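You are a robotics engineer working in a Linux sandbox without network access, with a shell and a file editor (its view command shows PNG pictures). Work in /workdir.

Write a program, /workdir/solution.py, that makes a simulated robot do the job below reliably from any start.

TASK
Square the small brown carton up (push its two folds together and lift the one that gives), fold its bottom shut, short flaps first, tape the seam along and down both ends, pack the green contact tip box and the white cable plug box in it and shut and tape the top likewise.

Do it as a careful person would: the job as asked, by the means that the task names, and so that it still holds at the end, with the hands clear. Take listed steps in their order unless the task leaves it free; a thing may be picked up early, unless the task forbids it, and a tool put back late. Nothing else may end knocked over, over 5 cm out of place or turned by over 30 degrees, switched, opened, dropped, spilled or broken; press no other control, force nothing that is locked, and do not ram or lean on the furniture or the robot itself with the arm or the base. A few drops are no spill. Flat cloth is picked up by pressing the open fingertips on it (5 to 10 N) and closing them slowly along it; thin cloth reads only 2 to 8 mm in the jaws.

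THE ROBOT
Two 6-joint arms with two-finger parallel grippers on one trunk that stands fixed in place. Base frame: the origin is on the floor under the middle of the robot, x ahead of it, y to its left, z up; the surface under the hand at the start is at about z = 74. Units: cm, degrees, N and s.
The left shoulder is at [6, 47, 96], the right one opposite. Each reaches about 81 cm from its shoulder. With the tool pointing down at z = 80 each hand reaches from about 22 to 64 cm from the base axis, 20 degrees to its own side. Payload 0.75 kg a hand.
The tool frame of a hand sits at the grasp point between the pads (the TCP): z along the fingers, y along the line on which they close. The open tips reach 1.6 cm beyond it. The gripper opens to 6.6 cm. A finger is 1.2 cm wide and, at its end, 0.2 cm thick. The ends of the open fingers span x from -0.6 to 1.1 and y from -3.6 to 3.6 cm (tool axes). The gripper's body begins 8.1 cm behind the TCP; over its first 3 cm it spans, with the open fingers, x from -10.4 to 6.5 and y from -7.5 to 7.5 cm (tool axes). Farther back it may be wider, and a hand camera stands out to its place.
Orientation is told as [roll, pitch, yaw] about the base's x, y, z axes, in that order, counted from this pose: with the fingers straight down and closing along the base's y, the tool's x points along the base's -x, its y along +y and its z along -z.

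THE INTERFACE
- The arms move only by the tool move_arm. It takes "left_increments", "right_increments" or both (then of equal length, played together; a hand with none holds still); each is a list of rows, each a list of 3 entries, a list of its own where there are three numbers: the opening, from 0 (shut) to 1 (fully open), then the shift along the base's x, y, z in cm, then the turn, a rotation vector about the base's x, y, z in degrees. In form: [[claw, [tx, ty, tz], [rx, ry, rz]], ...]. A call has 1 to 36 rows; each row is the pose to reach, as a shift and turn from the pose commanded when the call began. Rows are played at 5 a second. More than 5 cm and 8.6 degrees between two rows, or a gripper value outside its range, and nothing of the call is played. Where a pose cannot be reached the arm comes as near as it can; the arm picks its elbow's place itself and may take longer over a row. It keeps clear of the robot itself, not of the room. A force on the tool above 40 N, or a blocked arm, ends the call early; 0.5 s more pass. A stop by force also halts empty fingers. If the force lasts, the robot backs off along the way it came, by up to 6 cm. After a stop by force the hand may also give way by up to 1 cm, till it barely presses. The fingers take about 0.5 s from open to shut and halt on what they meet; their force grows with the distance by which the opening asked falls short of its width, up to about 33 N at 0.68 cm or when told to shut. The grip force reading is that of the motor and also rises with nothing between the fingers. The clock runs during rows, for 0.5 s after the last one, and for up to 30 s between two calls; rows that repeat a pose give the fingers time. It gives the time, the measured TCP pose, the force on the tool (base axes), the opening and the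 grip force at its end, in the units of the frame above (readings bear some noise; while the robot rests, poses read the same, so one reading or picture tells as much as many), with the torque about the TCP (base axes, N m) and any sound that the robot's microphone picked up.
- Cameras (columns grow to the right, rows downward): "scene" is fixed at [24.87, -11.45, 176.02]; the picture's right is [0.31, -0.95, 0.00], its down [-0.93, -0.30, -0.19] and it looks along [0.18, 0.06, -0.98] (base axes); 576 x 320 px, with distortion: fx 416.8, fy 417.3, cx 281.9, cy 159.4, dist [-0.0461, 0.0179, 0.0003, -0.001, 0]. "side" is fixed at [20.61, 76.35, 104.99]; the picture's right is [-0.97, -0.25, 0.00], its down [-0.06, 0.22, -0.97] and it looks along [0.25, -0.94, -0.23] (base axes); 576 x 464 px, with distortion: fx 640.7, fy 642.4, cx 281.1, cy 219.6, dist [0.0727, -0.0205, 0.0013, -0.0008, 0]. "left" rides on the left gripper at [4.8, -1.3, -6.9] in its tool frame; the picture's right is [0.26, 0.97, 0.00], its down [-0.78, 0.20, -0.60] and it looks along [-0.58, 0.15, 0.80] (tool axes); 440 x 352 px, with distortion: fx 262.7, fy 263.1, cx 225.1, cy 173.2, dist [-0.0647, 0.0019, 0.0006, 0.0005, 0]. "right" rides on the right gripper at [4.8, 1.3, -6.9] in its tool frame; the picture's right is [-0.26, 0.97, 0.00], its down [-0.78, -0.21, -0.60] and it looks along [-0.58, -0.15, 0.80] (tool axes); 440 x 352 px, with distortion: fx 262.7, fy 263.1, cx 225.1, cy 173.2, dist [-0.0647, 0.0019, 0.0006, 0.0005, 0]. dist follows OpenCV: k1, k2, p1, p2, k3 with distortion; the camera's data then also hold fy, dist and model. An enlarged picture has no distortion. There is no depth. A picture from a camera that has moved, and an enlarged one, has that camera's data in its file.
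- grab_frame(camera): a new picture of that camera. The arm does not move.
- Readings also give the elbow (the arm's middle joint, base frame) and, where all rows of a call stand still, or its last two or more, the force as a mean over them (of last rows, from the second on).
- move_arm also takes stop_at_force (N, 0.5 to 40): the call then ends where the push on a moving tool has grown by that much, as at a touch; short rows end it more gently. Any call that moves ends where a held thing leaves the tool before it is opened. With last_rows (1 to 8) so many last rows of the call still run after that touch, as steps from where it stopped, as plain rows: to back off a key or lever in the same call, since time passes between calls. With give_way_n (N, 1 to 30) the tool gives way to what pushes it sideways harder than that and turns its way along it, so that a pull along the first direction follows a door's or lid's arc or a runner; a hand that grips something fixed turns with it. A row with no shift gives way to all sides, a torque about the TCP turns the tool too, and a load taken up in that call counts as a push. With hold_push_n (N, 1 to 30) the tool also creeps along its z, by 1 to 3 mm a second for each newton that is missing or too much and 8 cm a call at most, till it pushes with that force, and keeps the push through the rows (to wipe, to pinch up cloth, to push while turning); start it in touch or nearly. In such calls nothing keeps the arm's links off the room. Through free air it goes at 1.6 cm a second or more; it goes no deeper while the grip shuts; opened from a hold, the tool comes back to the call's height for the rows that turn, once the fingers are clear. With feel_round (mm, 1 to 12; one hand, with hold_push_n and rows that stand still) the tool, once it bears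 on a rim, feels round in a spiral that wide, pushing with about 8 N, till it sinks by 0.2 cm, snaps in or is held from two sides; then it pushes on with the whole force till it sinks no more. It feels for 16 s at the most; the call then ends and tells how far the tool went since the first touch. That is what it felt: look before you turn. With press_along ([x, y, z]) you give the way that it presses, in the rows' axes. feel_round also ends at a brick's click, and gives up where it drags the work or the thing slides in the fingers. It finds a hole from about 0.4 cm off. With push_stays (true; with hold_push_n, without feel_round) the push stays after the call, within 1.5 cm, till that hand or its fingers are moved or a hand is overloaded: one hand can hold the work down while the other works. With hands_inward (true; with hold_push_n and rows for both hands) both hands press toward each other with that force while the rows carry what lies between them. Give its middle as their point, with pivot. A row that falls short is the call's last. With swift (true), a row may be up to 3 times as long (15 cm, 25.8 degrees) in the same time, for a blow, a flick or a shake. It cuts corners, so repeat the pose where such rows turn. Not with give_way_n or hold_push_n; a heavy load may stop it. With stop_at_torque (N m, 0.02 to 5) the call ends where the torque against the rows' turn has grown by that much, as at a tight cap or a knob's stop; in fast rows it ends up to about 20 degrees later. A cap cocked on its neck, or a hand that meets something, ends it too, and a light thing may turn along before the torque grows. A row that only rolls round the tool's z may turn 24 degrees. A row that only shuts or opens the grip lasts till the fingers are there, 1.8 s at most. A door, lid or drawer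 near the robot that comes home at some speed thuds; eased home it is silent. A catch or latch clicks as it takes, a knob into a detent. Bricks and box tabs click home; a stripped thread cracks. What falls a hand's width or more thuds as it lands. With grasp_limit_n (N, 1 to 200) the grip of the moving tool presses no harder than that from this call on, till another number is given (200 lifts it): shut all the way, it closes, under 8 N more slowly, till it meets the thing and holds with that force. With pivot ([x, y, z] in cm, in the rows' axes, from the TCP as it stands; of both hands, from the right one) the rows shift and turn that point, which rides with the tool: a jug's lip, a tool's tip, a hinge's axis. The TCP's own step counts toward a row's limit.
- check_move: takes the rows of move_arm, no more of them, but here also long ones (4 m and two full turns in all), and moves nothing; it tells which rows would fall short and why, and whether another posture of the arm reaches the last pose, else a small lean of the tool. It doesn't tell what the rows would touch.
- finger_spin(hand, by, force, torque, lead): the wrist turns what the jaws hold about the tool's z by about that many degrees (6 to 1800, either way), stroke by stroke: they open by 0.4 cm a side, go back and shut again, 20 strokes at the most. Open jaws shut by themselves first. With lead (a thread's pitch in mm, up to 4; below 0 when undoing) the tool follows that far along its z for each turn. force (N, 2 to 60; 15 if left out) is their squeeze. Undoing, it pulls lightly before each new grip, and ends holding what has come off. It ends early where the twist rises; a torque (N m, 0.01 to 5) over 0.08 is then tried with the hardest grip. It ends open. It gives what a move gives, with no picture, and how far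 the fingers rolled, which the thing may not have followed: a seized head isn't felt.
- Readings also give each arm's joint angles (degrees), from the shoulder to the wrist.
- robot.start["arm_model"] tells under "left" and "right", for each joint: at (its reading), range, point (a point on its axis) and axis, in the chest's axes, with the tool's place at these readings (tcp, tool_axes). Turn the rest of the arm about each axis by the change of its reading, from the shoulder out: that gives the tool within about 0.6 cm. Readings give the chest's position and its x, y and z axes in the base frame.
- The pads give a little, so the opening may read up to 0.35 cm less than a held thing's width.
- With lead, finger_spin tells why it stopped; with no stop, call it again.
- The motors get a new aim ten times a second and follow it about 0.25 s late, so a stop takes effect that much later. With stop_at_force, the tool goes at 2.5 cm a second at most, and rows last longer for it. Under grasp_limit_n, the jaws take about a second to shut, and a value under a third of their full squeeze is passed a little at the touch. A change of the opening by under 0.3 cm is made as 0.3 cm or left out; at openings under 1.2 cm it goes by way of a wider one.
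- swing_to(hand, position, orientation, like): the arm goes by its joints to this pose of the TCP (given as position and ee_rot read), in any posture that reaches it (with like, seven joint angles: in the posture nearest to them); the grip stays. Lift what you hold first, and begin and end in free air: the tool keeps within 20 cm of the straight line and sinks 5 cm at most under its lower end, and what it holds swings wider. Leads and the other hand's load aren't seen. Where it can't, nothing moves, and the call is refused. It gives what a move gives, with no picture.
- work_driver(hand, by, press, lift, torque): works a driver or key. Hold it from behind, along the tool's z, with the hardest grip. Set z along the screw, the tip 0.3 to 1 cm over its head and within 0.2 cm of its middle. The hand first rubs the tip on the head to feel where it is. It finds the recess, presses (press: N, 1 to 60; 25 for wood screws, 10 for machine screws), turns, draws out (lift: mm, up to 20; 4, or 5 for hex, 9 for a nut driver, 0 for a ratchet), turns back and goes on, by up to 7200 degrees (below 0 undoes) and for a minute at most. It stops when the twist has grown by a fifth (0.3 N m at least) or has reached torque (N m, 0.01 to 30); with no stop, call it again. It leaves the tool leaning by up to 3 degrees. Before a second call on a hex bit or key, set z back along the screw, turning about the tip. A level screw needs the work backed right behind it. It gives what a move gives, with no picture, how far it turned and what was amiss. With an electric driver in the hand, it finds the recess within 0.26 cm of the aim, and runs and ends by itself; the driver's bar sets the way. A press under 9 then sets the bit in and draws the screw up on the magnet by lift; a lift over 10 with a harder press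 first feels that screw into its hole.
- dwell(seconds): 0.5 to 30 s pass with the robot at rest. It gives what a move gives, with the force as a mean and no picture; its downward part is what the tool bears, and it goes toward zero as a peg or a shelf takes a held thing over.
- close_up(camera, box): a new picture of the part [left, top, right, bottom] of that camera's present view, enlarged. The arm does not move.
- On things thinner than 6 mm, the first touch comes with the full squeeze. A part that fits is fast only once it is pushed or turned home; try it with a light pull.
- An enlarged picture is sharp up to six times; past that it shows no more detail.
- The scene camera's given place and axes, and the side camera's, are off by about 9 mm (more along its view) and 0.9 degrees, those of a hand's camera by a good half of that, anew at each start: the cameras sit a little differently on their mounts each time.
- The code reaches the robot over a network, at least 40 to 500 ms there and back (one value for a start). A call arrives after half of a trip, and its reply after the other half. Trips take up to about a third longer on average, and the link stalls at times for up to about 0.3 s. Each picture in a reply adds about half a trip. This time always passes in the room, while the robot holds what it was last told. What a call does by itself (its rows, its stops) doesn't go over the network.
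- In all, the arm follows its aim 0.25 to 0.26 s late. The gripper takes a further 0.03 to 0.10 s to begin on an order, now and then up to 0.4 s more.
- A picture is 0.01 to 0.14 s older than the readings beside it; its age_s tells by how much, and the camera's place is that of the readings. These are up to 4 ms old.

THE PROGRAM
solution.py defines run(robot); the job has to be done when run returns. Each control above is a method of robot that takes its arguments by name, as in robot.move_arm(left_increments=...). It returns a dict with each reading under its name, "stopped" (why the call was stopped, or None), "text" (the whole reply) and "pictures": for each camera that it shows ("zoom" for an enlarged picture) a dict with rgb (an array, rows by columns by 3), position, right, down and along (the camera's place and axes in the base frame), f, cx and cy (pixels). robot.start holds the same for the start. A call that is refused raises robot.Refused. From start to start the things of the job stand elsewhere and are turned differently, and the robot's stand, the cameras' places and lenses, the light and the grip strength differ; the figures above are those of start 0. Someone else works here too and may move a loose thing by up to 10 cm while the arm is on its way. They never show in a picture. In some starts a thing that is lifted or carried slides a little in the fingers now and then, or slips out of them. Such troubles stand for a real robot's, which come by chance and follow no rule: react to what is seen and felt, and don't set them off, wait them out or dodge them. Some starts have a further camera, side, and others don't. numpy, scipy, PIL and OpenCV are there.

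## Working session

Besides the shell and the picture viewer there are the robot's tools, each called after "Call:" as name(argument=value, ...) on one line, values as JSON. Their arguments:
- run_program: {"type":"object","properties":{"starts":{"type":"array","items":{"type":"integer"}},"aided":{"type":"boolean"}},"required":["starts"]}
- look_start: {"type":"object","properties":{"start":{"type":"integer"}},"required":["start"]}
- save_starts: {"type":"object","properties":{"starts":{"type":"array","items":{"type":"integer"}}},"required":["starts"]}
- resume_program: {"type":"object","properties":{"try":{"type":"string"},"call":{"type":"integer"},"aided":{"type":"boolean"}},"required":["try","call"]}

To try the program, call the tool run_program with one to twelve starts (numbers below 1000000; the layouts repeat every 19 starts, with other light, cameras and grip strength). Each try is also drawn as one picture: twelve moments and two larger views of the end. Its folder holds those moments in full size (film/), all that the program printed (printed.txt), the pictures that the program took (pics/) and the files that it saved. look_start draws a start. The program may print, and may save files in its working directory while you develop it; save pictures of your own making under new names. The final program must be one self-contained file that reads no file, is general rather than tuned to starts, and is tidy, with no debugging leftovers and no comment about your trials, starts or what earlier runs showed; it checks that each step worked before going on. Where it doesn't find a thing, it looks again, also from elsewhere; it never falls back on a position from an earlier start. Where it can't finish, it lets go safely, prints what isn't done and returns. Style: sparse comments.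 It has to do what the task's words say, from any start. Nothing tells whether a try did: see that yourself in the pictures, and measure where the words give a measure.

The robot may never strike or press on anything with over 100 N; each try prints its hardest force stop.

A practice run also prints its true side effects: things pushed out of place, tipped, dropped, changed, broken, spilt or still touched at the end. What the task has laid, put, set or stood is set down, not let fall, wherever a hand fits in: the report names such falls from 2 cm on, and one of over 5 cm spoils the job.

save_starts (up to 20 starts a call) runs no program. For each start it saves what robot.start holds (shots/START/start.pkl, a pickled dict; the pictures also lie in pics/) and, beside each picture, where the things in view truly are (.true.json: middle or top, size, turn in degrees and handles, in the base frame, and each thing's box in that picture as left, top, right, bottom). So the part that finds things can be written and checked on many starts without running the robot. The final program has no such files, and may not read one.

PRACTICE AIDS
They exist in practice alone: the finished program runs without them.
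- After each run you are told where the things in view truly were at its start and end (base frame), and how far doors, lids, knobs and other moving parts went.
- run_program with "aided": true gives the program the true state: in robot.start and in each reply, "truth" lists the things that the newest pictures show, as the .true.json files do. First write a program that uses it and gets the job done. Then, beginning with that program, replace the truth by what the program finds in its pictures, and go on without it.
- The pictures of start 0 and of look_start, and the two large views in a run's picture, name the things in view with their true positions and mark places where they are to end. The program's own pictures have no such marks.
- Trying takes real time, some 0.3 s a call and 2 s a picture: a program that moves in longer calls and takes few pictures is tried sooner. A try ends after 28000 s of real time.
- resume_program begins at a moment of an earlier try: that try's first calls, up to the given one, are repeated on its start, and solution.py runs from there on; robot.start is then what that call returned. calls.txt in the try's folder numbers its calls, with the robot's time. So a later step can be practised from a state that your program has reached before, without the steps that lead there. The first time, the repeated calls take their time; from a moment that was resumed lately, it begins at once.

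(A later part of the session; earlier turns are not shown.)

```bash
cd /workdir; cat src/a_geom.py src/b_arm.py
```

```text
"""Erect a flat carton, shut and tape its bottom, pack two boxes in it, shut and tape its top.

Units are cm, degrees and N, in the robot's base frame.
"""
from collections import namedtuple
from contextlib import suppress
from copy import copy
from functools import cached_property

import cv2
import numpy as np
from scipy.optimize import least_squares, minimize
from scipy.spatial.transform import Rotation

X, Y, Z = np.eye(3)
DOWN = np.diag([-1.0, 1.0, -1.0])
TABLE = 74.0
PLATFORM_FRONT, PLATFORM_TOP = 18.0, 83.3
TIP, OPEN = 1.6, 6.6
BOARD = 0.35

Pose = namedtuple("Pose", "p R opening q", defaults=[None, None])


class Trouble(Exception):
    """A step did not work."""


class Slipped(Trouble):
    """What a hand held has left it."""


def vec(*values):
    return np.array(values, float)


def unit(v):
    return np.asarray(v, float) / np.linalg.norm(v)


def sin(angle):
    return np.sin(np.radians(angle))


def cos(angle):
    return np.cos(np.radians(angle))


def wrap(angle, period=360):
    return (angle + period / 2) % period - period / 2


def heading(angle):
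    return vec(cos(angle), sin(angle), 0)


def bearing(v):
    return np.degrees(np.arctan2(v[1], v[0]))


def rot(axis, angle):
    return cv2.Rodrigues(unit(axis) * np.radians(angle))[0]


def from_rotvec(v):
    return cv2.Rodrigues(np.radians(np.asarray(v, float)))[0]


def to_rotvec(R):
    return np.degrees(Rotation.from_matrix(R).as_rotvec())


def aim(azimuth, lean, roll=0):
    """Fingers leaning from straight down toward azimuth; at roll 0 the bracket is on that side."""
    return rot(Z, azimuth) @ rot(Y, -lean) @ DOWN @ rot(Z, roll)


def by_tip(tip, R, opening=None):
    return Pose(tip - TIP * R[:, 2], R, opening)


def by_corner(corner, R, opening=None):
    """Pose with the lower corner of the leaning fingertips at a point."""
    return Pose(corner - R @ vec(1.1, 0, TIP), R, opening)


def shifted(pose, shift, opening=None):
    return Pose(pose.p + shift, pose.R, opening)


def backed(pose, distance, opening=None):
    return shifted(pose, -distance * pose.R[:, 2], opening)


def steps_between(a, b, speed, turn):
    most = max(np.linalg.norm(b.p - a.p) / speed, np.linalg.norm(to_rotvec(b.R @ a.R.T)) / turn)
    return max(1, int(np.ceil(most - 1e-6)))


def between(a, b, steps):
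    turn = to_rotvec(b.R @ a.R.T)
    return [Pose(a.p + (b.p - a.p) * t, from_rotvec(turn * t) @ a.R, b.opening)
            for t in np.arange(1, steps) / steps] + [b]


# ---------------------------------------------------------------- arms

LIMITS = vec([-175, 175], [-104, 70], [2, 178], [-175, 175], [-105, 126], [-175, 175])
UPPER_ARM, FOREARM, WRIST = vec(5.955, 0, 30), 30.0, 20.0
FLANGE = rot(Y, -90) @ DOWN
FRICTION = vec(0.25, 0.95, 0.62, 0.37, 0.42, 0.37)  # degrees that a moving joint trails by
COMPLIANCE = vec(0.31, 0.55, 0.3, 0.78, 0.5, 1.5)  # degrees per N m
SAG = (3.8 * Z, vec(0, 0, -12))
# Outline of the gripper in its tool frame: tips, rail, camera, bracket, motor.
OUTLINE = vec([0, 3.6, 1.6], [0, -3.6, 1.6], [0, 7.5, -8.5], [0, -7.5, -8.5], [0, 7.5, -11],
              [0, -7.5, -11], [6.5, 0, -7], [-10.4, 0, -8.5], [-10.4, 0, -13], [3, 0, -20], [-3, 0, -20])


class Hand:
    """One arm. Poses and joints are the true ones; only `reading` and `command` are the motors'."""

    def __init__(self, name, readings):
        self.name = name
        self.side = 1 if name == "right" else -1
        self.shoulder = vec(*readings["chest position"]) + readings["arm_model"][name]["point"][1]
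        self.offsets, self.bias = np.zeros(6), np.zeros(6)
        self.opening = OPEN
        self.load, self.outline = None, OUTLINE
        self.read(readings)
        self.command = self.reading
        self.restart()

    def read(self, readings):
        turn = Rotation.from_euler("xyz", readings[self.name + "_ee_rot"], degrees=True)
        self.reading = Pose(vec(*readings[self.name + "_position"]), turn.as_matrix() @ DOWN)
        self.motors = np.delete(vec(*readings[self.name + "_joint angles"]), 2)
        self.width = readings[self.name + "_grip_width"]

    @property
    def at(self):
        return self.pose_of(self.motors + self.offsets)

    def restart(self):
        """Plan the next move from where the hand is, not from where it was meant to be."""
        self.goal, self.q = self.at, self.motors + self.offsets
        asked = self.solve(self.command, self.motors)
        lag = 0 if asked is None else asked - self.motors - self.bias - self.give(self.q)
        self.lag = np.clip(lag / FRICTION, -1, 1)

    def chain(self, q):
        base = rot(Z, self.side * q[0])
        elbow = self.shoulder + base @ rot(Y, q[1]) @ UPPER_ARM
        forearm = base @ rot(Y, q[1] + q[2] - 90)
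        wrist = elbow + FOREARM * forearm[:, 0]
        rolled = forearm @ rot(X, self.side * q[3])
        R = rolled @ rot(Y, q[4]) @ rot(X, self.side * q[5]) @ FLANGE
        axes = [self.side * Z, base[:, 1], base[:, 1], self.side * forearm[:, 0], rolled[:, 1], self.side * R[:, 2]]
        points = [self.shoulder, self.shoulder, elbow, wrist, wrist, wrist]
        return Pose(wrist + WRIST * R[:, 2], R), np.array(axes), np.array(points)

    def pose_of(self, q):
        return self.chain(q)[0]

    def stretch(self, pose):
        return np.linalg.norm(pose.p - WRIST * pose.R[:, 2] - self.shoulder)

    def postures(self, pose):
        """The joints for a pose, with the wrist bent one way and the other."""
        d = pose.p - WRIST * pose.R[:, 2] - self.shoulder
        length, upper = np.linalg.norm(d), np.linalg.norm(UPPER_ARM)
        if length > upper + FOREARM - 0.05:
            return []
        rise = np.arctan2(d[2], np.hypot(d[0], d[1]))
        up = rise + np.arccos((upper ** 2 + length ** 2 - FOREARM ** 2) / (2 * upper * length))
        down = rise - np.arccos((FOREARM ** 2 + length ** 2 - upper ** 2) / (2 * FOREARM * length))
        q2 = 90 - np.degrees(up + np.arctan2(UPPER_ARM[0], UPPER_ARM[2]))
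        q3 = 90 - np.degrees(down) - q2
        M = (rot(Z, bearing(d)) @ rot(Y, q2 + q3 - 90)).T @ pose.R @ FLANGE.T
        q5 = np.degrees(np.arccos(np.clip(M[0, 0], -1, 1)))
        q1, q4, q6 = self.side * vec(bearing(d), bearing([-M[2, 0], M[1, 0]]), bearing([M[0, 2], M[0, 1]]))
        return [vec(q1, q2, q3, q4, q5, q6), vec(q1, q2, q3, wrap(q4 + 180), -q5, wrap(q6 + 180))]

    def solve(self, pose, near):
        options = [near + wrap(q - near) for q in self.postures(pose)]
        return min(options, key=lambda q: np.abs(q - near).sum(), default=None)

    def plan(self, path):
        """The posture to begin a path in, and how far it then keeps from limits and the straight wrist."""
        poses = [path[0]] + [p for a, b in zip(path, path[1:]) for p in between(a, b, steps_between(a, b, 3, 6))]
        reach = 8 * (60.3 - max(map(self.stretch, poses)))
        if reach < 0:
            return reach, None
        options = []
        for first in self.postures(path[0]):
            worst, q = min(reach, 25), first
            for pose in poses:
                q = self.solve(pose, q)
                worst = min(worst, (q - LIMITS[:, 0]).min(), (LIMITS[:, 1] - q).min(), 1.5 * (abs(q[4]) - 6))
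            options.append((worst, first))
        return max(options, key=lambda option: min(option[0], 12) + 4 * (option[1][4] * self.q[4] > 0))

    def choose(self, paths, enough=10):
        """The first of the paths that suits the arm well, or else the one that suits it best."""
        best, best_margin = None, 0
        for path in paths:
            margin = self.plan(path)[0]
            if margin > enough:
                return path
            if margin > best_margin:
                best, best_margin = path, margin
        if best is None:
            raise Trouble(f"the {self.name} hand cannot reach its work")
        return best

    def lowest(self, pose):
        return pose.p[2] + (self.outline @ pose.R[2]).min()

    def raised(self, pose, floor):
        """The pose lifted clear of a height, and drawn in if that overstretches the arm."""
        pose = shifted(pose, max(floor - self.lowest(pose), 0) * Z)
        while self.stretch(pose) > 60.2:
            pose = shifted(pose, unit((self.shoulder - pose.p + WRIST * pose.R[:, 2]) * vec(1, 1, 0)) / 2)
        return pose

    def route(self, pose, q, floor):
        """Up to the floor, over by the joints, and down to the pose."""
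        up = self.raised(self.goal, floor)
        first, last = self.solve(up, self.q), self.solve(self.raised(pose, floor), q)
        over = np.linspace(first, last, int(np.abs((last - first) * vec(1, 1, 1, 0.8, 0.8, 0.6)).max() / 3.5) + 2)[1:]
        for joints in over[:-1]:
            while self.lowest(self.pose_of(joints)) < floor - 1:
                joints[1] -= 0.5
        return [up] + [self.pose_of(joints)._replace(opening=pose.opening, q=joints) for joints in over] + [pose] * 3

    def leg(self, target, steps):
        if target.q is None:
            return between(self.goal, target, steps)
        return [self.pose_of(q)._replace(opening=target.opening, q=q) for q in np.linspace(self.q, target.q, steps + 1)[1:]]

    def torques(self, q, force, point):
        pose, axes, points = self.chain(q)
        return (np.cross(pose.p + pose.R @ point - points, force) * axes).sum(axis=1) / 100

    def give(self, q, push=None):
        loads = [load for load in (SAG, self.load, push) if load is not None]
        return COMPLIANCE * sum(self.torques(q, *load) for load in loads)

    def advance(self, pose, push):
        """Take the pose as the goal; returns the command that allows for the joints' friction and give."""
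        q = self.solve(pose, self.q) if pose.q is None else pose.q
        if q is None:
            raise Trouble(f"the {self.name} hand cannot reach {np.round(pose.p)}")
        self.lag = np.clip(self.lag + (q - self.q) / 0.12, -1, 1)
        self.goal, self.q = Pose(pose.p, pose.R), q
        if pose.opening is not None:
            self.opening = pose.opening
        asked = q - self.offsets + self.bias + FRICTION * self.lag + self.give(q, push)
        return self.pose_of(asked)._replace(opening=self.opening)


class Arms:
    def __init__(self, robot):
        self.robot = robot
        self.left, self.right = Hand("left", robot.start), Hand("right", robot.start)
        self.heard = ""

    def call(self, control, **arguments):
        reply = getattr(self.robot, control)(**arguments)
        self.left.read(reply)
        self.right.read(reply)
        self.heard += " ".join(line for line in reply["text"].splitlines() if line.startswith("heard"))
        return reply

    def move(self, paths, speed=2.5, turn=5.5, push=None, **options):
        """Lead hands through their lists of poses in step, allowing for the forces that they are to push with."""
        paths = {hand: [path] if isinstance(path, Pose) else path for hand, path in paths.items()}
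        rows = {hand: [hand.command] for hand in paths}
        for index in range(max(map(len, paths.values()))):
            targets = {hand: path[min(index, len(path) - 1)] for hand, path in paths.items()}
            steps = max(steps_between(hand.goal, target, speed, turn) for hand, target in targets.items())
            legs = {hand: hand.leg(target, steps) for hand, target in targets.items()}
            for step in range(steps):
                commands = {hand: hand.advance(leg[step], (push or {}).get(hand)) for hand, leg in legs.items()}
                parts = max(steps_between(rows[hand][-1], row, 4.8, 8.3) for hand, row in commands.items())
                for hand, row in commands.items():
                    rows[hand] += between(rows[hand][-1], row, parts)
        for first in range(1, len(next(iter(rows.values()))), 36):
            for hand in paths:
                chunk = rows[hand][first:first + 36]
                options[hand.name + "_increments"] = [
                    [row.opening / OPEN, (row.p - hand.command.p).tolist(), to_rotvec(row.R @ hand.command.R.T).tolist()]
                    for row in chunk]
                hand.command = chunk[-1]
            reply = self.call("move_arm", **options)
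            stopped = reply["stopped"] or ("out of reach" if "out of reach" in reply["text"] else None)
            if stopped:
                for hand in paths:
                    hand.command = hand.reading
                    hand.restart()
                raise (Slipped if "left the tool" in stopped else Trouble)("the arm was stopped: " + stopped)

    def press(self, poses, push=None, speed=1.2):
        """Move to poses in touch with something, which the robot may mistake for a hold that is lost."""
        for _ in range(4):
            with suppress(Slipped):
                return self.move({hand: [pose] * 2 for hand, pose in poses.items()}, speed, push=push)

    def settle(self, *hands, within=0.2):
        """Work off what the hands miss their goals by. For free air only."""
        for _ in range(2):
            off = [hand for hand in hands if np.linalg.norm(hand.at.p - hand.goal.p) > within]
            if not off:
                return
            for hand in off:
                miss = np.clip(hand.q - hand.motors - hand.offsets, -1.5, 1.5)
                hand.bias, hand.q = hand.bias + miss, hand.q - miss
            self.move({hand: [hand.goal] * 2 for hand in off})

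    def grip(self, hand, opening):
        self.move({hand: [hand.goal._replace(opening=opening)] * 4})
        return hand.width

    def swing(self, hand, q):
        """Go by the robot's own joint move, after which the commanded pose is known exactly."""
        pose = hand.pose_of(q - hand.offsets + hand.give(q))
        angles = Rotation.from_matrix(pose.R @ DOWN.T).as_euler("xyz", degrees=True)
        reply = self.call("swing_to", hand=hand.name, position=pose.p.tolist(), orientation=angles.tolist(),
                          like=np.insert(q - hand.offsets, 2, 0).tolist())
        hand.command = hand.reading if reply["stopped"] else pose
        hand.restart()

    def flip_wrist(self, hand, q, floor):
        """Plain moves do not get through the straight wrist, so swing through it, high up at the robot's side."""
        straight = vec(0, -30, 100, (hand.q[3] + q[3]) / 2, 14 * np.sign(hand.q[4]), (hand.q[5] + q[5]) / 2)
        self.move({hand: hand.route(hand.pose_of(straight), straight, floor)}, 4, 7.5)
        self.swing(hand, straight * vec(1, 1, 1, 1, -1, 1))

    def travel(self, paths, floor):
        """Bring hands to the beginning of their paths, in postures that suit all of the path."""
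        routes = {}
        for hand, path in paths.items():
            path = [path] if isinstance(path, Pose) else path
            q = hand.plan(path)[1]
            if q is None:
                raise Trouble(f"the {hand.name} hand cannot reach {np.round(path[0].p)}")
            if q[4] * hand.q[4] < 0:
                self.flip_wrist(hand, q, floor)
            routes[hand], hand.bias = hand.route(path[0], q, floor), np.zeros(6)
        self.move(routes, 4, 7.5)
```

```bash
cd /workdir; cat src/c_eye.py
```

```text
# ---------------------------------------------------------------- seeing

PER_CM = 3
MAP = np.dstack(np.meshgrid(np.arange(10, 85, 1 / PER_CM), np.arange(-95, 55, 1 / PER_CM), 0, indexing="ij"))


def block(x, y, z):
    return vec(*[(i, j, k) for i in x for j in y for k in z])


def drum(radius, z):
    return vec(*[radius * heading(angle) + k * Z for angle in range(0, 360, 15) for k in z])


def footprint(solids, border=0.0, origin=MAP[0, 0], shape=MAP.shape[:2]):
    """Mask on the map of convex solids seen from above."""
    mask = np.zeros(shape, np.uint8)
    for corners in solids:
        pixels = (corners - origin)[:, 1::-1] * PER_CM * 16
        cv2.fillConvexPoly(mask, cv2.convexHull(pixels.astype(np.int32)), 1, shift=4)
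    return cv2.distanceTransform(1 - mask, cv2.DIST_L2, 3) <= border * PER_CM


def stencil(solids, border=0.0):
    """Footprint about the origin, to be slid over the map."""
    reach = int(np.linalg.norm(np.vstack(solids)[:, :2], axis=1).max() + border + 1)
    return footprint(solids, border, vec(-reach, -reach, 0), (2 * reach * PER_CM + 1,) * 2)


def share(mask, shape):
    """For each place on the map, how much of the stencil the mask covers."""
    return cv2.filter2D(mask.astype(np.float32), -1, (shape / shape.sum()).astype(np.float32), borderType=cv2.BORDER_CONSTANT)


class View:
    """A picture and the place of the camera that took it."""

    def __init__(self, picture):
        self.rgb = picture["rgb"]
        self.axes = np.column_stack([picture[k] for k in ("right", "down", "along")])
        self.position = vec(*picture["position"])
        self.focal = vec(picture["f"], picture.get("fy") or picture["f"])
        self.middle = vec(picture["cx"], picture["cy"])
        self.bend = np.zeros(5) if picture.get("dist") is None else vec(*picture["dist"])
        self.size = self.rgb.shape[1::-1]

    @cached_property
    def colours(self):
        return Colours(self.rgb)

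    def moved(self, R, position):
        view = copy(self)
        view.axes, view.position = R @ self.axes, position
        return view

    def slopes_of(self, points):
        local = (points - self.position) @ self.axes
        return local[..., :2] / np.maximum(local[..., 2:], 1)

    def slopes_at(self, pixels):
        flat = (pixels - self.middle) / self.focal
        return cv2.undistortPoints(flat.reshape(-1, 1, 2), np.eye(3), self.bend).reshape(flat.shape)

    def project(self, points):
        flat = self.slopes_of(points)
        r2 = np.minimum((flat ** 2).sum(axis=-1, keepdims=True), 2)
        return self.middle + self.focal * flat * (1 + self.bend[0] * r2 + self.bend[1] * r2 ** 2)

    def scale(self, point):
        return self.focal[0] / max((point - self.position) @ self.axes[:, 2], 1)

    def from_above(self, height):
        """Colours of the picture, laid out on the map at this height."""
        return Colours(sample(self.rgb, self.project(MAP + height * Z)))

    def fill(self, solids):
        """Mask of convex solids, each given by its corners."""
        mask = np.zeros(self.size[::-1], np.uint8)
        for corners in solids:
            cv2.fillConvexPoly(mask, cv2.convexHull((self.project(corners) * 16).astype(np.int32)), 1, shift=4)
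        return mask > 0

    def match(self, solids, rays):
        """For each ray, the two corners (numbered through all solids) of the outline's nearest side."""
        gaps, ends, first = [], [], 0
        for corners in solids:
            seen = self.slopes_of(corners)
            hull = cv2.convexHull(seen.astype(np.float32), returnPoints=False)[:, 0]
            sides = np.column_stack([hull, np.roll(hull, -1)])
            normals = (seen[sides[:, 1]] - seen[hull])[:, ::-1] * vec(1, -1)
            outside = (rays @ normals.T - (seen[hull] * normals).sum(axis=1)) / np.linalg.norm(normals, axis=1)
            gaps.append(outside.max(axis=1))
            ends.append(first + sides[outside.argmax(axis=1)])
            first += len(corners)
        return np.array(ends)[np.argmin(gaps, axis=0), np.arange(len(rays))]

    def misses(self, solids, rays, ends):
        """How far the rays pass outside their sides of the outline, in units of what can be expected."""
        corners = np.vstack(solids)
        a, b = self.slopes_of(corners)[ends.T]
        normals = (b - a)[:, ::-1] * vec(1, -1)
        depth = np.linalg.norm(corners[ends].mean(axis=1) - self.position, axis=1)
        return ((rays - a) * normals).sum(axis=1) / np.linalg.norm(normals, axis=1) / np.hypot(0.6 / self.focal[0], 0.08 / depth)

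    def rim(self, colour, solids, slack):
        """Rays to where a thing of that colour, near these solids, borders on the table."""
        scale = self.scale(solids[0].mean(axis=0))
        core, middle = self.fill(solids), self.project(np.vstack(solids).mean(axis=0))
        near = cv2.distanceTransform((~core).astype(np.uint8), cv2.DIST_L2, 3) < slack * scale
        parts = [part for part in blobs(closed(getattr(self.colours, colour) & near, 5))
                 if (part & core).sum() > 0.1 * part.sum() > 0.6 * scale ** 2]
        steps = np.linspace(-4, 4, 17)
        found = [np.zeros((0, 2))]
        for part in parts:
            line = max(cv2.findContours(part.astype(np.uint8), cv2.RETR_EXTERNAL, cv2.CHAIN_APPROX_NONE)[0], key=len)
            line = line[:, 0].astype(float)
            out = (np.roll(line, -4, axis=0) - np.roll(line, 4, axis=0))[:, ::-1] * vec(-1, 1)
            out /= np.linalg.norm(out, axis=1, keepdims=True) + 1e-9
            across = line[:, None] + steps[:, None] * out[:, None]
            hues = sample(self.colours.hue, across)
            contrast = np.median(self.colours.hue[part], axis=0) - hues[:, -1]
            share = np.einsum("nsc,nc->ns", hues - hues[:, -1:], contrast) / ((contrast ** 2).sum(axis=1)[:, None] + 1e-9)
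            crossing = np.clip(2 * np.maximum.accumulate(share[:, ::-1], axis=1) - 0.5, 0, 1).sum(axis=1) / 2
            on_table = sample(self.colours.blue.astype(np.float32), across[:, -1:])[:, 0] > 0.9
            outer = ((line - middle) * out).sum(axis=1) > 0
            found.append((line + (crossing - 4.25)[:, None] * out)[on_table & outer & (crossing > 1) & (crossing < 7.5)])
        found = np.vstack(found)
        return self.slopes_at(found[::max(4, int(1.5 * scale))]) if len(found) > 15 else np.zeros((0, 2))


def sample(image, pixels):
    return cv2.remap(image, pixels.astype(np.float32), None, cv2.INTER_LINEAR)


class Colours:
    """Masks of the colours, with the light balanced on the blue table top."""

    def __init__(self, rgb):
        smooth = cv2.GaussianBlur(rgb.astype(np.float32), (0, 0), 0.8)
        r, g, b = cv2.split(smooth)
        table = smooth[(b > 1.35 * r + 8) & (b > 1.1 * g) & (b < 1.6 * g)]
        if len(table) > 1000:
            smooth *= np.float32([89, 120, 156]) / np.median(table, axis=0)
            r, g, b = cv2.split(smooth)
        warmth = (r - b) / (r + b + 20)
        redness = (r - g) / (r + g + 20)
        self.hue = smooth / (r + g + b + 10)[..., None]
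        self.light = np.maximum(np.maximum(r, g), b)
        self.green = (g - np.maximum(r, b)) / (g + 20) > 0.08
        self.blue = (warmth < -0.13) & (b > g) & (b > 55)
        self.red = (redness > 0.18) & (g - b < 0.22 * (r - g))
        self.orange = (warmth > 0.37) & (redness > 0.1) & ~self.red
        self.fiery = self.red | self.orange
        self.brown = (warmth > 0.13) & (warmth < 0.4) & (redness > 0.03) & (r > 55) & ~self.red
        self.white = (np.abs(warmth) < 0.1) & (self.light > 150) & ~self.green


def blobs(mask, clean=3):
    """Masks of the connected parts, largest first."""
    mask = cv2.morphologyEx(mask.astype(np.uint8), cv2.MORPH_OPEN, np.ones((clean, clean), np.uint8))
    _, labels, stats, _ = cv2.connectedComponentsWithStats(mask)
    return [labels == 1 + i for i in np.argsort(-stats[1:, cv2.CC_STAT_AREA])[:20]]


def closed(mask, size):
    disc = cv2.getStructuringElement(cv2.MORPH_ELLIPSE, (size, size))
    return cv2.morphologyEx(mask.astype(np.uint8), cv2.MORPH_CLOSE, disc) > 0


def on_table(place, height=0.0):
    return vec(place[0], place[1], TABLE + height)


class Thing:
    """Something made of convex solids. Its place is x, y and yaw, then any angles that its shape has."""

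    def __init__(self, name, colour, *solids):
        self.name, self.colour, self.solids = name, colour, solids
        self.size = np.ptp(np.vstack(solids), axis=0)

    def shape(self):
        return self.solids

    def at(self, place):
        return [corners @ rot(Z, place[2]).T + on_table(place) for corners in self.shape(*place[3:])]


def turned(corners, axis, angle, about):
    return (corners - about) @ rot(axis, angle).T + about


class Sleeve(Thing):
    """The carton lying on a long wall, from flat to square; its place is the middle of that wall."""

    def shape(self, angle=2):
        bottom, right, left, top, near_fold, far_fold = self.solids
        shift = 17 * vec(cos(angle) - cos(2), 0, sin(angle) - sin(2))
        return (bottom, turned(right, -Y, angle - 2, vec(12.15, 0, BOARD)), turned(left, -Y, angle - 2, vec(-11.95, 0, BOARD)),
                top + shift, near_fold, far_fold + shift)


class Carton(Thing):
    """The standing carton; x runs along it to the robot's right, y across it away from the robot."""

    def shape(self, skew, far, near, short):
        top = self.size[2] * Z
        long_flap, short_flap = block((-11.85, 11.85), (8.5, 8.85), (0, 8.5)), block((12, 12.35), (-8.3, 8.3), (0, 8.3))
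        flaps = [turned(long_flap, X, far, 8.5 * Y), turned(long_flap, X, near, 8.5 * Y) * vec(1, -1, 1),
                 turned(short_flap, -Y, short, 12 * X), turned(short_flap, -Y, short, 12 * X) * vec(-1, 1, 1)]
        shear = np.eye(3) + sin(skew) * np.outer(Y, X)
        return [self.solids[0] @ shear] + [(flap + top) @ shear for flap in flaps]


def panel(x, half, z):
    return vec(*[(i, j, h + k) for i, h in zip(x, z) for j in (-half, half) for k in (0, BOARD)])


FLAT = Sleeve("flat carton", "brown",
              panel((-11.65, 12), 13.65, (0, 0)), panel((12.3, 28.7), 13.37, (0, 0.6)),
              panel((-11.7, 4.7), 13.37, (0.3, 0.95)), panel((5, 28.92), 13.73, (0.95, 1)),
              block((-12.07, 0), (-5, 5), (0, 0.67)), block((17, 29.32), (-5, 5), (0.6, 1.35)))
UPTURNED = Carton("carton", "brown", block((-12.35, 12.35), (-8.85, 8.85), (0, 18.65)))
UPRIGHT = Carton("carton", "brown", block((-12.35, 12.35), (-8.85, 8.85), (0, 10.7)))
GREEN_BOX = Thing("green contact tip box", "green", block((-4.96, 4.96), (-2.48, 2.48), (0, 3.48)))
WHITE_BOX = Thing("white cable plug box", "white", block((-6.27, 6.27), (-2.79, 2.79), (0, 4.5)))
GUN = Thing("tape gun", "fiery", drum(5.3, (0.5, 5.3)), block((-18.4, -5.6), (-3.9, -1.7), (1.2, 4.6)))


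def fit_outlines(scene, start, spread, colours, slack):
    """Settings for which the outlines of the solids lie on the rims seen.

    scene(settings) gives a list of views and, for each colour, a list of solids.
    Returns the settings, how unsure each is, and the share of the rims that fit.
    """
    def misses(x):
        views, models = scene(x)
        return np.concatenate([(x - start) / spread] + [views[i].misses(models[k], rays, ends[i, k]) for (i, k), rays in rims.items()])

    def weighed(x):
        found = misses(x)
        found[len(x):] *= np.sqrt(1 / (1 + (found[len(x):] / width) ** 2))
        return found

    x, rims = start, {}
    for width in (12, 6, 3, 2, 2):
        views, models = scene(x)
        if width in (12, 3):
            rims = {(i, k): view.rim(colour, model, slack if width == 12 else 1.5)
                    for i, view in enumerate(views) for k, (colour, model) in enumerate(zip(colours, models))}
            rims = {key: rays for key, rays in rims.items() if len(rays)}
        ends = {(i, k): views[i].match(models[k], rays) for (i, k), rays in rims.items()}
        fit = least_squares(weighed, x, max_nfev=8)
        x = fit.x
    fitting = np.abs(misses(x)[len(x):]) < 3
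    return x, np.sqrt(np.diag(np.linalg.inv(fit.jac.T @ fit.jac))), fitting.sum() / (len(fitting) + 1)


def spot(view, thing, yaws, shoulder, near=None):
    """Rough place of a thing, where a patch of its colour and shape lies on the table."""
    angles = () if near is None else near[3:]
    height = np.vstack(thing.shape(*angles))[:, 2].max()
    colours = view.from_above(TABLE + max(0.6 * height, height - 2))
    inside = getattr(colours, thing.colour)
    if isinstance(thing, Carton):
        inside = footprint([MAP[part] for part in blobs(closed(inside, 9), 1)])
    best, top = None, 0.55
    for yaw in yaws:
        solids = thing.at((0, 0, yaw, *angles))
        around = stencil(solids, 2.5)
        core = np.pad(stencil(solids), (len(around) - len(stencil(solids))) // 2)
        score = share(inside, core) + share(0.4 * colours.blue - 0.6 * inside, around & ~core)
        score[np.linalg.norm(MAP[..., :2] - shoulder[:2], axis=2) > 85] = 0
        if near is not None:
            score[np.linalg.norm(MAP[..., :2] - near[:2], axis=2) > 16] = 0
        if score.max() > top:
            best, top = vec(*MAP.reshape(-1, 3)[score.argmax()][:2], yaw, *angles), score.max()
    return best


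class Eyes:
    """The cameras, placed where they truly are."""

    def __init__(self, arms):
        self.arms = arms
        self.corrections = {name: np.zeros(6) for name in ("left", "right", "scene")}
        self.overhead = "scene", View(arms.robot.start["pictures"]["scene"]), None

    def shoot(self, camera, box=None):
        """A view as the robot reports it, with the joints of the arm that carries the camera."""
        if box is None:
            picture = self.arms.robot.grab_frame(camera=camera)["pictures"][camera]
        else:
            picture = self.arms.robot.close_up(camera=camera, box=box)["pictures"]["zoom"]
        view, hand = View(picture), getattr(self.arms, camera, None)
        if hand is None:
            return camera, view, None
        tool = hand.reading
        return camera, view.moved(tool.R.T, (view.position - tool.p) @ tool.R), hand.motors

    def place(self, shot):
        camera, view, motors = shot
        correction = self.corrections[camera]
        view = view.moved(from_rotvec(correction[:3]), view.position + correction[3:])
        if motors is None:
            return view
        hand = getattr(self.arms, camera)
        tool = hand.pose_of(motors + hand.offsets)
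        return view.moved(tool.R, tool.p + tool.R @ view.position)

    def view(self, camera):
        return self.place(self.shoot(camera))

    def shoot_round(self, solids, border=5.0):
        """An enlarged overhead picture of these solids."""
        whole, corners = self.place(self.overhead), np.vstack(solids)
        pixels = whole.project(corners)
        border *= whole.scale(corners.mean(axis=0))
        low = np.clip(pixels.min(axis=0) - border, 0, vec(*whole.size) - 30)
        high = np.clip(pixels.max(axis=0) + border, low + 30, whole.size)
        return self.shoot("scene", [int(v) for v in (*low, *high)])

    def locate(self, thing, guess, views):
        """Exact place of a thing that lies near the guess, or None."""
        spread = vec(3, 3, 12, 12, 12, 12, 12)[:len(guess)]
        place, unsure, fitting = fit_outlines(lambda x: (views, [thing.at(x)]), guess, spread, [thing.colour], 3)
        return place if fitting > 0.7 and unsure[:2].max() < 0.2 and unsure[2] < 1.5 else None

    def calibrate(self, shots, places):
        """Find the joint offsets and camera mounts that explain all outlines of the things at once."""
        def scene(x):
            self.arms.left.offsets, self.arms.right.offsets = x[:6], x[6:12]
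            self.corrections = dict(zip(self.corrections, x[12:30].reshape(3, 6)))
            return [self.place(shot) for shot in shots], [thing.at(p) for thing, p in zip(places, x[30:].reshape(-1, 3))]

        spread = np.concatenate([[0.3, 0.25, 0.25, 1, 0.75, 1] * 2, [0.15, 0.15, 0.15, 0.12, 0.12, 0.2] * 2,
                                 [0.25, 0.25, 0.25, 0.25, 0.25, 0.45], [10] * 3 * len(places)])
        x, unsure, fitting = fit_outlines(scene, np.concatenate([np.zeros(30), *places.values()]), spread,
                                          [thing.colour for thing in places], 5)
        scene(x)
        places.update(zip(places, x[30:].reshape(-1, 3)))
        return fitting > 0.93 and unsure[[0, 1, 2, 3, 4, 6, 7, 8, 9, 10]].max() < 0.2
```

```bash
cd /workdir; cat src/d_job.py
```

```text
# ---------------------------------------------------------------- the job

TRIES = 2
BOXES = (WHITE_BOX, GREEN_BOX)
YAWS = {FLAT: range(-130, -49, 4), GREEN_BOX: range(-90, 90, 9), WHITE_BOX: range(-90, 90, 9), GUN: range(-60, 61, 6),
        UPTURNED: range(-140, 40, 5), UPRIGHT: range(-140, 40, 5)}
SHAPES = {FLAT: [(88,), (55,), (25,), (2,)]}
# Angle of a short flap, and how far from its crease it is pushed.
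SHORT_STROKE = ((20, 5.5), (50, 5.3), (75, 4.6), (95, 4.2), (115, 4.7), (132, 5.8))
# Way of the fingertip that presses the left short flap, the right one, and then the far long flap.
PRESSES = ((0, -3.5, 10.5), (-5.5, -3.5, 5.5), (-5.5, -3.5, -1.7), (-5.5, -3.5, 5.5), (5.5, -3.5, 5.5), (5.5, -3.5, -1.7),
           (5.5, -3.5, 10.5), (5.5, 3.5, 10.5), (5.5, 3.5, 3.2))
GUN_TOOL = aim(0, 38, 180)  # leaning so, the gripper's bracket lies on the handle's tail and the gun cannot droop
GUN_GRIP, ROLLER = vec(-8, -2.8, 2.1), vec(10.35, -6.1, 3)
# The roller's way: along the carton, up from its rim, the gun's forward lean, and the push along and up.
TAPE_UP = ((19, -4, 8, 0, 0), (15.5, -5.5, 8, 0, 0), (13.5, -5.5, 8, -5.5, 0), (13.5, -3, 8, -5.5, 1), (13.5, -0.6, 8, -5.5, 1),
           (13.9, 2.3, 10, 0, 1), (11.4, 2.5, 14, -1, 0), (11.2, 1.7, 15, -1, -7), (7.5, 1.7, 17, -2, -7), (4, 1.7, 18, -2, -7))
TAPE_DOWN = ((0, 1.7, 18, -2, -7), (-4, 1.7, 22, -2, -7), (-8, 1.7, 38, -2, -6), (-11.6, 1.7, 56, -2, -5), (-14.2, 1, 56, -1, 0),
             (-14.2, -0.6, 56, 0, 0), (-13.5, -0.6, 56, 5, 0), (-13.5, -3, 56, 5, -1), (-13.5, -6, 56, 5, -1),
             (-19, -5, 48, 0, 0), (-21, 5, 30, 0, 0))
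# Hand-camera views for calibration: azimuth from the arm's own, lean, roll, distance.
SURVEY = {"left": [(-60, 55, -120, 34), (-50, 45, 165, 34), (-20, 35, -75, 34), (0, 15, -60, 28), (50, 25, 0, 34), (20, 55, -135, 34)],
          "right": [(-90, 45, -135, 34), (-30, 50, -120, 34), (-60, 0, -150, 28), (90, 45, 120, 34), (30, 55, 165, 34), (10, 40, -150, 28)]}


def looking(point, R, distance):
    """Pose from which the hand's camera sees the point between the open fingers."""
    return Pose(point - R @ (distance * vec(-0.42, 0, 0.9) + vec(4.8, 0, -6.9)), R, OPEN)


class Job:
    def __init__(self, robot):
        self.arms = Arms(robot)
        self.eyes = Eyes(self.arms)
        self.left, self.right = self.arms.left, self.arms.right
        self.places = {}
        self.floor = 95
        self.idle = [self.left, self.right]
        self.carton = FLAT

    # ------------------------------------------------------------ looking about

    def rest(self, *hands):
        self.arms.travel({hand: Pose(vec(24, -55 * hand.side, 110), aim(0, 10), OPEN) for hand in hands}, self.floor)

    def search(self, thing):
        """Find a thing anywhere on the table: from overhead, then with the hands' cameras."""
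        last = self.places.get(thing)
        hints = [last] + [vec(*last[:3], *angles) for angles in (() if last is None else SHAPES.get(thing, ()))]
        hand, view = self.left if thing in BOXES else self.right, self.eyes.view("scene")
        for ahead, aside in ((42, 0), (45, 20), (42, -15), (45, 40), (None, None)):
            for hint in hints:
                guess = spot(view, thing, YAWS[thing], hand.shoulder, hint)
                if guess is not None:
                    place = self.eyes.locate(thing, guess, [view, self.eyes.place(self.eyes.shoot_round(thing.at(guess)))])
                    if place is not None:
                        return place
            if ahead is None:
                raise Trouble(f"cannot find the {thing.name}")
            point = vec(ahead, hand.shoulder[1] + aside * hand.side, TABLE)
            self.arms.travel({hand: looking(point, aim(bearing(point - hand.shoulder), 10), 46)}, self.floor)
            view = self.eyes.view(hand.name)

    def glance(self, thing, *hands):
        """Bring a thing's place up to date without moving. False if it is not seen near its last place."""
        views = [self.eyes.view(hand.name) for hand in hands]
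        place = self.eyes.locate(thing, self.places[thing], views) if views else None
        if place is None:
            views.append(self.eyes.place(self.eyes.shoot_round(thing.at(self.places[thing]))))
            place = self.eyes.locate(thing, self.places[thing], views)
        if place is not None:
            self.places[thing] = place
        return place is not None

    def find(self, thing):
        self.rest(*self.idle)
        self.places[thing] = self.search(thing)

    def look(self, thing, *hands):
        if not self.glance(thing, *hands):
            self.find(thing)

    def approach(self, thing, plan, floor):
        """Bring hands to the start of the paths that plan() gives, with the thing still where they expect it."""
        trusted, paths = False, plan()
        for _ in range(5):
            self.arms.travel(paths, floor)
            seen = self.glance(thing, *paths)
            if not seen and not trusted:
                self.find(thing)
            last, paths = paths, plan()
            stayed = all(steps_between(last[hand][0], paths[hand][0], 1.8, 6) == 1 for hand in paths)
            if stayed and (seen or trusted):
                return paths
            trusted = stayed
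        raise Trouble(f"the {thing.name} does not stay in place")

    def survey(self):
        for hand in (self.left, self.right):
            self.arms.swing(hand, hand.solve(shifted(hand.goal, 3 * Z), hand.q))
        self.rest(self.left, self.right)
        for _ in range(3):
            self.places = {thing: self.search(thing) for thing in (FLAT, *BOXES)}
            if self.calibrate():
                break
        else:
            raise Trouble("the hands' cameras do not agree with the overhead one")
        self.places[FLAT] = vec(*self.places[FLAT], 2)
        self.places[GUN] = self.search(GUN)
        self.rest(self.left, self.right)
        self.lay_out()

    def calibrate(self):
        shots = [self.eyes.shoot_round(thing.at(place)) for thing, place in self.places.items()]
        flat, along = on_table(self.places[FLAT]), heading(self.places[FLAT][2])
        middles = {self.left: (flat - 12 * along + sum(on_table(self.places[box]) for box in BOXES)) / 3,
                   self.right: flat + 8.5 * along}
        for hand, middle in middles.items():
            for azimuth, lean, roll, distance in SURVEY[hand.name]:
                R = aim(bearing(middle - hand.shoulder) + hand.side * azimuth, lean, hand.side * roll)
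                pose = hand.raised(looking(middle, R, distance), 88)
                if hand.plan([pose])[0] > 3:
                    self.arms.travel({hand: pose}, 88)
                    shots.append(self.eyes.shoot(hand.name))
            self.rest(hand)
        agreed = self.eyes.calibrate(shots, self.places)
        self.left.restart()
        self.right.restart()
        return agreed

    def lay_out(self):
        """Choose where on the table each stage of the work is done."""
        view = self.eyes.view("scene")
        colours = view.from_above(TABLE)
        taken = view.fill([solid for thing in (FLAT, *BOXES) for solid in thing.at(self.places[thing])])
        covered = cv2.dilate(sample(taken.astype(np.uint8), view.project(MAP + TABLE * Z)), np.ones((7, 7), np.uint8)) > 0
        top = blobs(closed(colours.blue | covered, 7), 7)[0]
        middle = top[:, (MAP[0, :, 1] > -45) & (MAP[0, :, 1] < 25)]
        self.edge = np.percentile(MAP[middle.argmax(axis=0), 0, 0][middle.any(axis=0)], 30)
        self.free = (top | colours.white) & (MAP[..., 0] > self.edge + 1) & (MAP[..., 0] < self.edge + 34)

        x = max(42, self.edge + 12)
        gun_side = np.vstack(GUN.at(self.places[GUN]))[:, 1].max()
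        in_reach = self.left.shoulder[1] - 5.6 - np.sqrt(57 ** 2 - (x - self.left.shoulder[0]) ** 2)
        self.flat_place = vec(x, max(gun_side + 54, in_reach) - 12, -90)
        x = max(39, self.edge + 11)
        self.work_place = vec(x, -15, -68)
        self.tape_place = vec(x, 0.35 * (x - 39) - 16, -48)
        self.pack_place = vec(x, max(-10, self.left.shoulder[1] - np.sqrt(61 ** 2 - (x - self.left.shoulder[0]) ** 2)), -58)

    # ------------------------------------------------------------ moving things about

    def drag(self, hand, thing, plan):
        """Press a fingertip on a thing and slide it; plan() gives the point, its shift and the thing's new place."""
        def paths():
            point, shift, _ = plan()
            away = bearing(point - hand.shoulder)
            return {hand: hand.choose([by_tip(point + offset, aim(away, lean), 0) for offset in (5 * Z, 0, shift)]
                                      for lean in (0, 15, 30, 45, 55))}

        self.approach(thing, paths, 82)
        (point, shift, end), R = plan(), hand.goal.R
        self.arms.move({hand: by_tip(point + Z, R)})
        self.arms.move({hand: by_tip(point, R)}, 0.5, push={hand: (-6 * Z, TIP * Z)})
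        self.arms.move({hand: by_tip(point + shift, R)}, 1.5, push={hand: (3 * unit(shift) - 6 * Z, TIP * Z)})
        probe("drag")
        self.arms.move({hand: [by_tip(point + shift + up * Z, R) for up in (0, 6)]})
        self.places[thing][:3] = end
        self.look(thing, hand)

    def box_grips(self, box, place, leans):
        return [Pose(on_table(place, box.size[2] - 0.9), aim(yaw, lean), OPEN) for lean in leans
                for yaw in sorted((place[2], place[2] + 180), key=lambda yaw: abs(wrap(yaw + 35)))]

    def pick_box(self, box, leans):
        """Take a box by its long sides; returns the grip."""
        hand = self.left
        for _ in range(6):
            def paths():
                return [[shifted(grip, 8 * Z), grip] for grip in self.box_grips(box, self.places[box], leans)]

            def nearer():
                top = on_table(self.places[box], box.size[2])
                shift = 6 * heading(bearing(hand.shoulder - top))
                return top, shift, self.places[box] + shift

            if max(hand.plan(path)[0] for path in paths()) < 4:
                self.drag(hand, box, nearer)
                continue
            self.approach(box, lambda: {hand: hand.choose(paths())}, 82)
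            grip = min(self.box_grips(box, self.places[box], leans), key=lambda grip: np.abs(grip.R - hand.goal.R).sum())
            self.arms.move({hand: shifted(grip, 3 * Z)})
            self.arms.settle(hand)
            self.arms.move({hand: grip}, 1.0)
            if hand.at.p[2] - grip.p[2] < 0.8 and abs(self.arms.grip(hand, 0) - box.size[1]) < 0.5:
                hand.load = (2 * Z, np.zeros(3))
                return grip
            self.arms.grip(hand, OPEN)
            self.arms.move({hand: shifted(grip, 8 * Z)})
        raise Trouble(f"cannot take hold of the {box.name}")

    def room_for(self, box):
        """The nearest place where a box is out of the way and easy to pack from."""
        flat = np.vstack(FLAT.at(self.places[FLAT]) + FLAT.at(self.flat_place))
        squaring = Thing("", "", block((-18, 30), (-14, 14), (0,)), block((-25, 0), (-3.5, 3.5), (0,))).at(self.flat_place)
        working = [drum(17, (0,)) + on_table(self.work_place)] + UPRIGHT.at((*self.pack_place, 0, 0, 0, 0))
        others = [other.at(self.places[other])[0] for other in BOXES if other is not box]
        blocked = ~self.free | footprint([flat] + squaring + working + others, 1.0)
        x, y, yaw = self.places[box]
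        moves = np.hypot(MAP[..., 0] - x, MAP[..., 1] - y)
        length, width = box.size[:2] / 2
        options = []
        for turned in (yaw, *range(-90, 90, 15)):
            grip = self.box_grips(box, (0, 0, turned), [20])[0]
            reach = np.linalg.norm(MAP + grip.p - WRIST * grip.R[:, 2] - self.left.shoulder, axis=2)
            needs = Thing("", "", box.solids[0], block((-2, 2), (-width - 1.7, width + 1.7), (0,))).at((0, 0, turned))
            cost = moves + abs(wrap(turned - yaw, 180)) / 20 + 400 * share(blocked, stencil(needs, 0.4)) + 100 * (reach > 58)
            options.append((cost.min(), vec(*MAP.reshape(-1, 3)[cost.argmin()][:2], turned)))
        return min(options, key=lambda option: option[0])[1]

    def clear_boxes(self):
        hand = self.left
        for _ in range(3):
            for box in sorted(BOXES, key=lambda box: -self.places[box][1]):
                room = self.room_for(box)
                if np.linalg.norm(room[:2] - self.places[box][:2]) < 1.5 and abs(wrap(room[2] - self.places[box][2], 180)) < 20:
                    continue
                grip = self.pick_box(box, (0, 15, 25, 35))
                lean = np.degrees(np.arccos(min(-grip.R[2, 2], 1)))
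                path = hand.choose([shifted(grip, 6 * Z), shifted(down, 6 * Z), shifted(down, -0.2 * Z)]
                                   for down in self.box_grips(box, self.room_for(box), [lean]))
                self.arms.move({hand: path[:2]})
                self.arms.move({hand: path[2]}, 1.0)
                hand.load = None
                self.arms.grip(hand, OPEN)
                self.arms.move({hand: path[1]})
                self.places[box] = vec(*path[2].p[:2], bearing(path[2].R[:, 1]) - 90)
                self.look(box, hand)
        self.rest(hand)

    # ------------------------------------------------------------ squaring up

    def slide_flat(self):
        def plan():
            """A flat that is dragged by a point off its middle turns as well."""
            start, end = self.places[FLAT], self.flat_place
            first, last = (on_table(place, 1.1) + 8.6 * heading(place[2]) for place in (start, end))
            shift, turn = last - first, end[2] - start[2]
            lever = 170 * np.radians(turn) * np.cross(shift, Z) / (shift @ shift + 1)
            if abs(turn) > 3 * np.linalg.norm(shift):
                lever = 15 * heading(start[2])
            lever = rot(Z, start[2]) @ np.clip(lever @ rot(Z, start[2]), vec(-15, -6, 0), vec(15, 6, 0))
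            return first + lever, shift + rot(Z, turn) @ lever - lever, end

        for _ in range(6):
            if (np.abs(self.places[FLAT][:3] - self.flat_place) < vec(2, 1.5, 5)).all():
                return
            self.drag(self.right, FLAT, plan)
        raise Trouble("cannot slide the flat carton into place")

    def at_near_fold(self, angle, back=0.0, up=0.0):
        """The left fingertips stand on the table against the lower layer, and lean away as the wall rises."""
        x, y, yaw = self.places[FLAT][:3]
        lean = np.interp(angle, (35, 80), (13, 50))
        corner = on_table((x, y), up + 1.2 * sin(lean)) - (12.07 + back) * heading(yaw)
        return Pose(corner - aim(yaw, lean) @ vec(-0.6, 0, TIP), aim(yaw, lean), 4.0)

    def far_fold(self, angle):
        x, y, yaw = self.places[FLAT][:3]
        return on_table((x, y), 0.7 + 17 * sin(angle)) + (12.4 + 17 * cos(angle)) * heading(yaw)

    def over_far_fold(self, angle, back=0.0, up=0.0):
        """The right fingers overhang the fold, so that they push its upper layer."""
        yaw = self.places[FLAT][2]
        R = aim(yaw + 180, np.interp(angle, (10, 60), (-14, -22)))
        return Pose(self.far_fold(angle) + back * heading(yaw) + (up + 0.3 - angle / 150) * Z - R @ vec(-0.6, 0, 0.8), R, 5.0)

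    def round_far_fold(self, angle, back=0.0, up=0.0):
        """One right finger lies behind the fold; the other comes to bear on the top wall."""
        yaw = self.places[FLAT][2]
        R = aim(yaw + 180, 38, 90)
        depth, opening = (np.interp(angle, (35, 80), ends) for ends in ((1.3, 2.2), (6, 3.6)))
        tip = self.far_fold(angle) - depth * (Z + heading(yaw) / np.tan(np.radians(max(angle, 52))))
        return Pose(tip + back * heading(yaw) + up * Z + R @ vec(0, opening / 2 * np.sign(R[2, 1]), -TIP), R, opening)

    def squeeze(self, angle, far_pose):
        """Push the two folds together. Returns how far the right hand got beyond its goal."""
        along = heading(self.places[FLAT][2])
        force = np.interp(angle, (30, 50, 90), (12, 9, 5))
        down = np.interp(angle, (0, 75, 92), (0, 4, 11))
        push = {self.left: (0.7 * force * along - 4 * Z, TIP * Z), self.right: (-force * along - down * Z, TIP * Z)}
        self.arms.press({self.left: self.at_near_fold(angle), self.right: far_pose}, push)
        probe(f"{angle:.0f} {F()}", True, 'side')
        return (far_pose.p - self.right.at.p) @ along

    def raise_walls(self, far_hand, angles):
        """Lift the far fold while squeezing. Returns the angle reached."""
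        reached = self.places[FLAT][3]
        for angle in angles:
            if not -1.7 < self.squeeze(angle, far_hand(angle)) < 1.3:
                break
            reached = angle
        return reached

    def set_stop(self, angle):
        """Stand the left fingertips just short of the near fold; the carton will slide up to them."""
        self.arms.move({self.left: self.at_near_fold(angle, 0.8, 1)})
        self.arms.settle(self.left)
        self.places[FLAT][:2] -= 0.8 * heading(self.places[FLAT][2])[:2]
        self.arms.move({self.left: [self.at_near_fold(angle)] * 2}, 0.5, push={self.left: (-4 * Z, TIP * Z)})

    def break_open(self):
        left, right, near, far = self.left, self.right, self.at_near_fold, self.over_far_fold
        self.slide_flat()
        self.approach(FLAT, lambda: {left: [near(0, 2, 5), near(0), near(80)], right: [far(0, 3, 5), far(0), far(80)]}, 82)
        self.arms.move({right: far(0, 1.2, 1)})
        self.arms.settle(right)
        self.arms.move({right: far(0, 1.2)}, 0.6)
        self.set_stop(0)
        slack = 0
        for _ in range(3):
            beyond = self.squeeze(2, far(2, -slack))
            if beyond < 0.3:
                break
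            slack += beyond
        reached = self.raise_walls(lambda angle: far(angle, -slack), (8, 18, 32, 55, 74))
        rest = max(2, reached - 55)
        self.arms.move({right: [far(angle, 0.3 - slack) for angle in np.linspace(reached, rest, 4)] + [far(rest, 4, 1), far(rest, 6, 6)]}, 1.2)
        self.arms.move({left: [near(reached, 1, 0.5), near(reached, 4, 6)]})
        self.places[FLAT] = vec(*self.places[FLAT][:3], rest)

    def bend_over(self):
        """Take the walls well past square, as far as they go; the creases spring back to square."""
        left, right, near, far = self.left, self.right, self.at_near_fold, self.round_far_fold

        def paths():
            angle = self.places[FLAT][3]
            return {left: [near(angle, 4, 5), near(angle), near(90)], right: [far(angle, 4, 5), far(angle), far(90), far(138)]}

        self.approach(FLAT, paths, 82)
        angle = self.places[FLAT][3]
        self.set_stop(angle)
        self.arms.move({right: [far(angle, 3), far(angle)]}, 1.2)
        if self.raise_walls(far, np.linspace(angle + 5, 97, 5)) > 90:
            self.arms.move({left: [near(90, 4, 2), near(90, 17, 5)]})
            for angle, force in ((107, 10), (120, 7), (130, 6), (138, 8)):
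                self.arms.press({right: far(angle)}, {right: (-force * Z, TIP * Z)})
                probe("over" + F(), True, 'side')
            for angle in (120, 100, 90):
                self.arms.press({right: far(angle, 0.5, 0.6)})
            self.places[FLAT][3] = 88
        self.arms.press({left: backed(left.goal, 3), right: backed(right.goal, 8, OPEN)})

    def square_up(self):
        for _ in range(TRIES):
            if self.places[FLAT][3] < 10:
                self.break_open()
            else:
                self.bend_over()
            probe("free", True, 'side')
            self.look(FLAT, self.right)
            if self.places[FLAT][3] > 84:
                return
        raise Trouble("cannot square the carton up")
```

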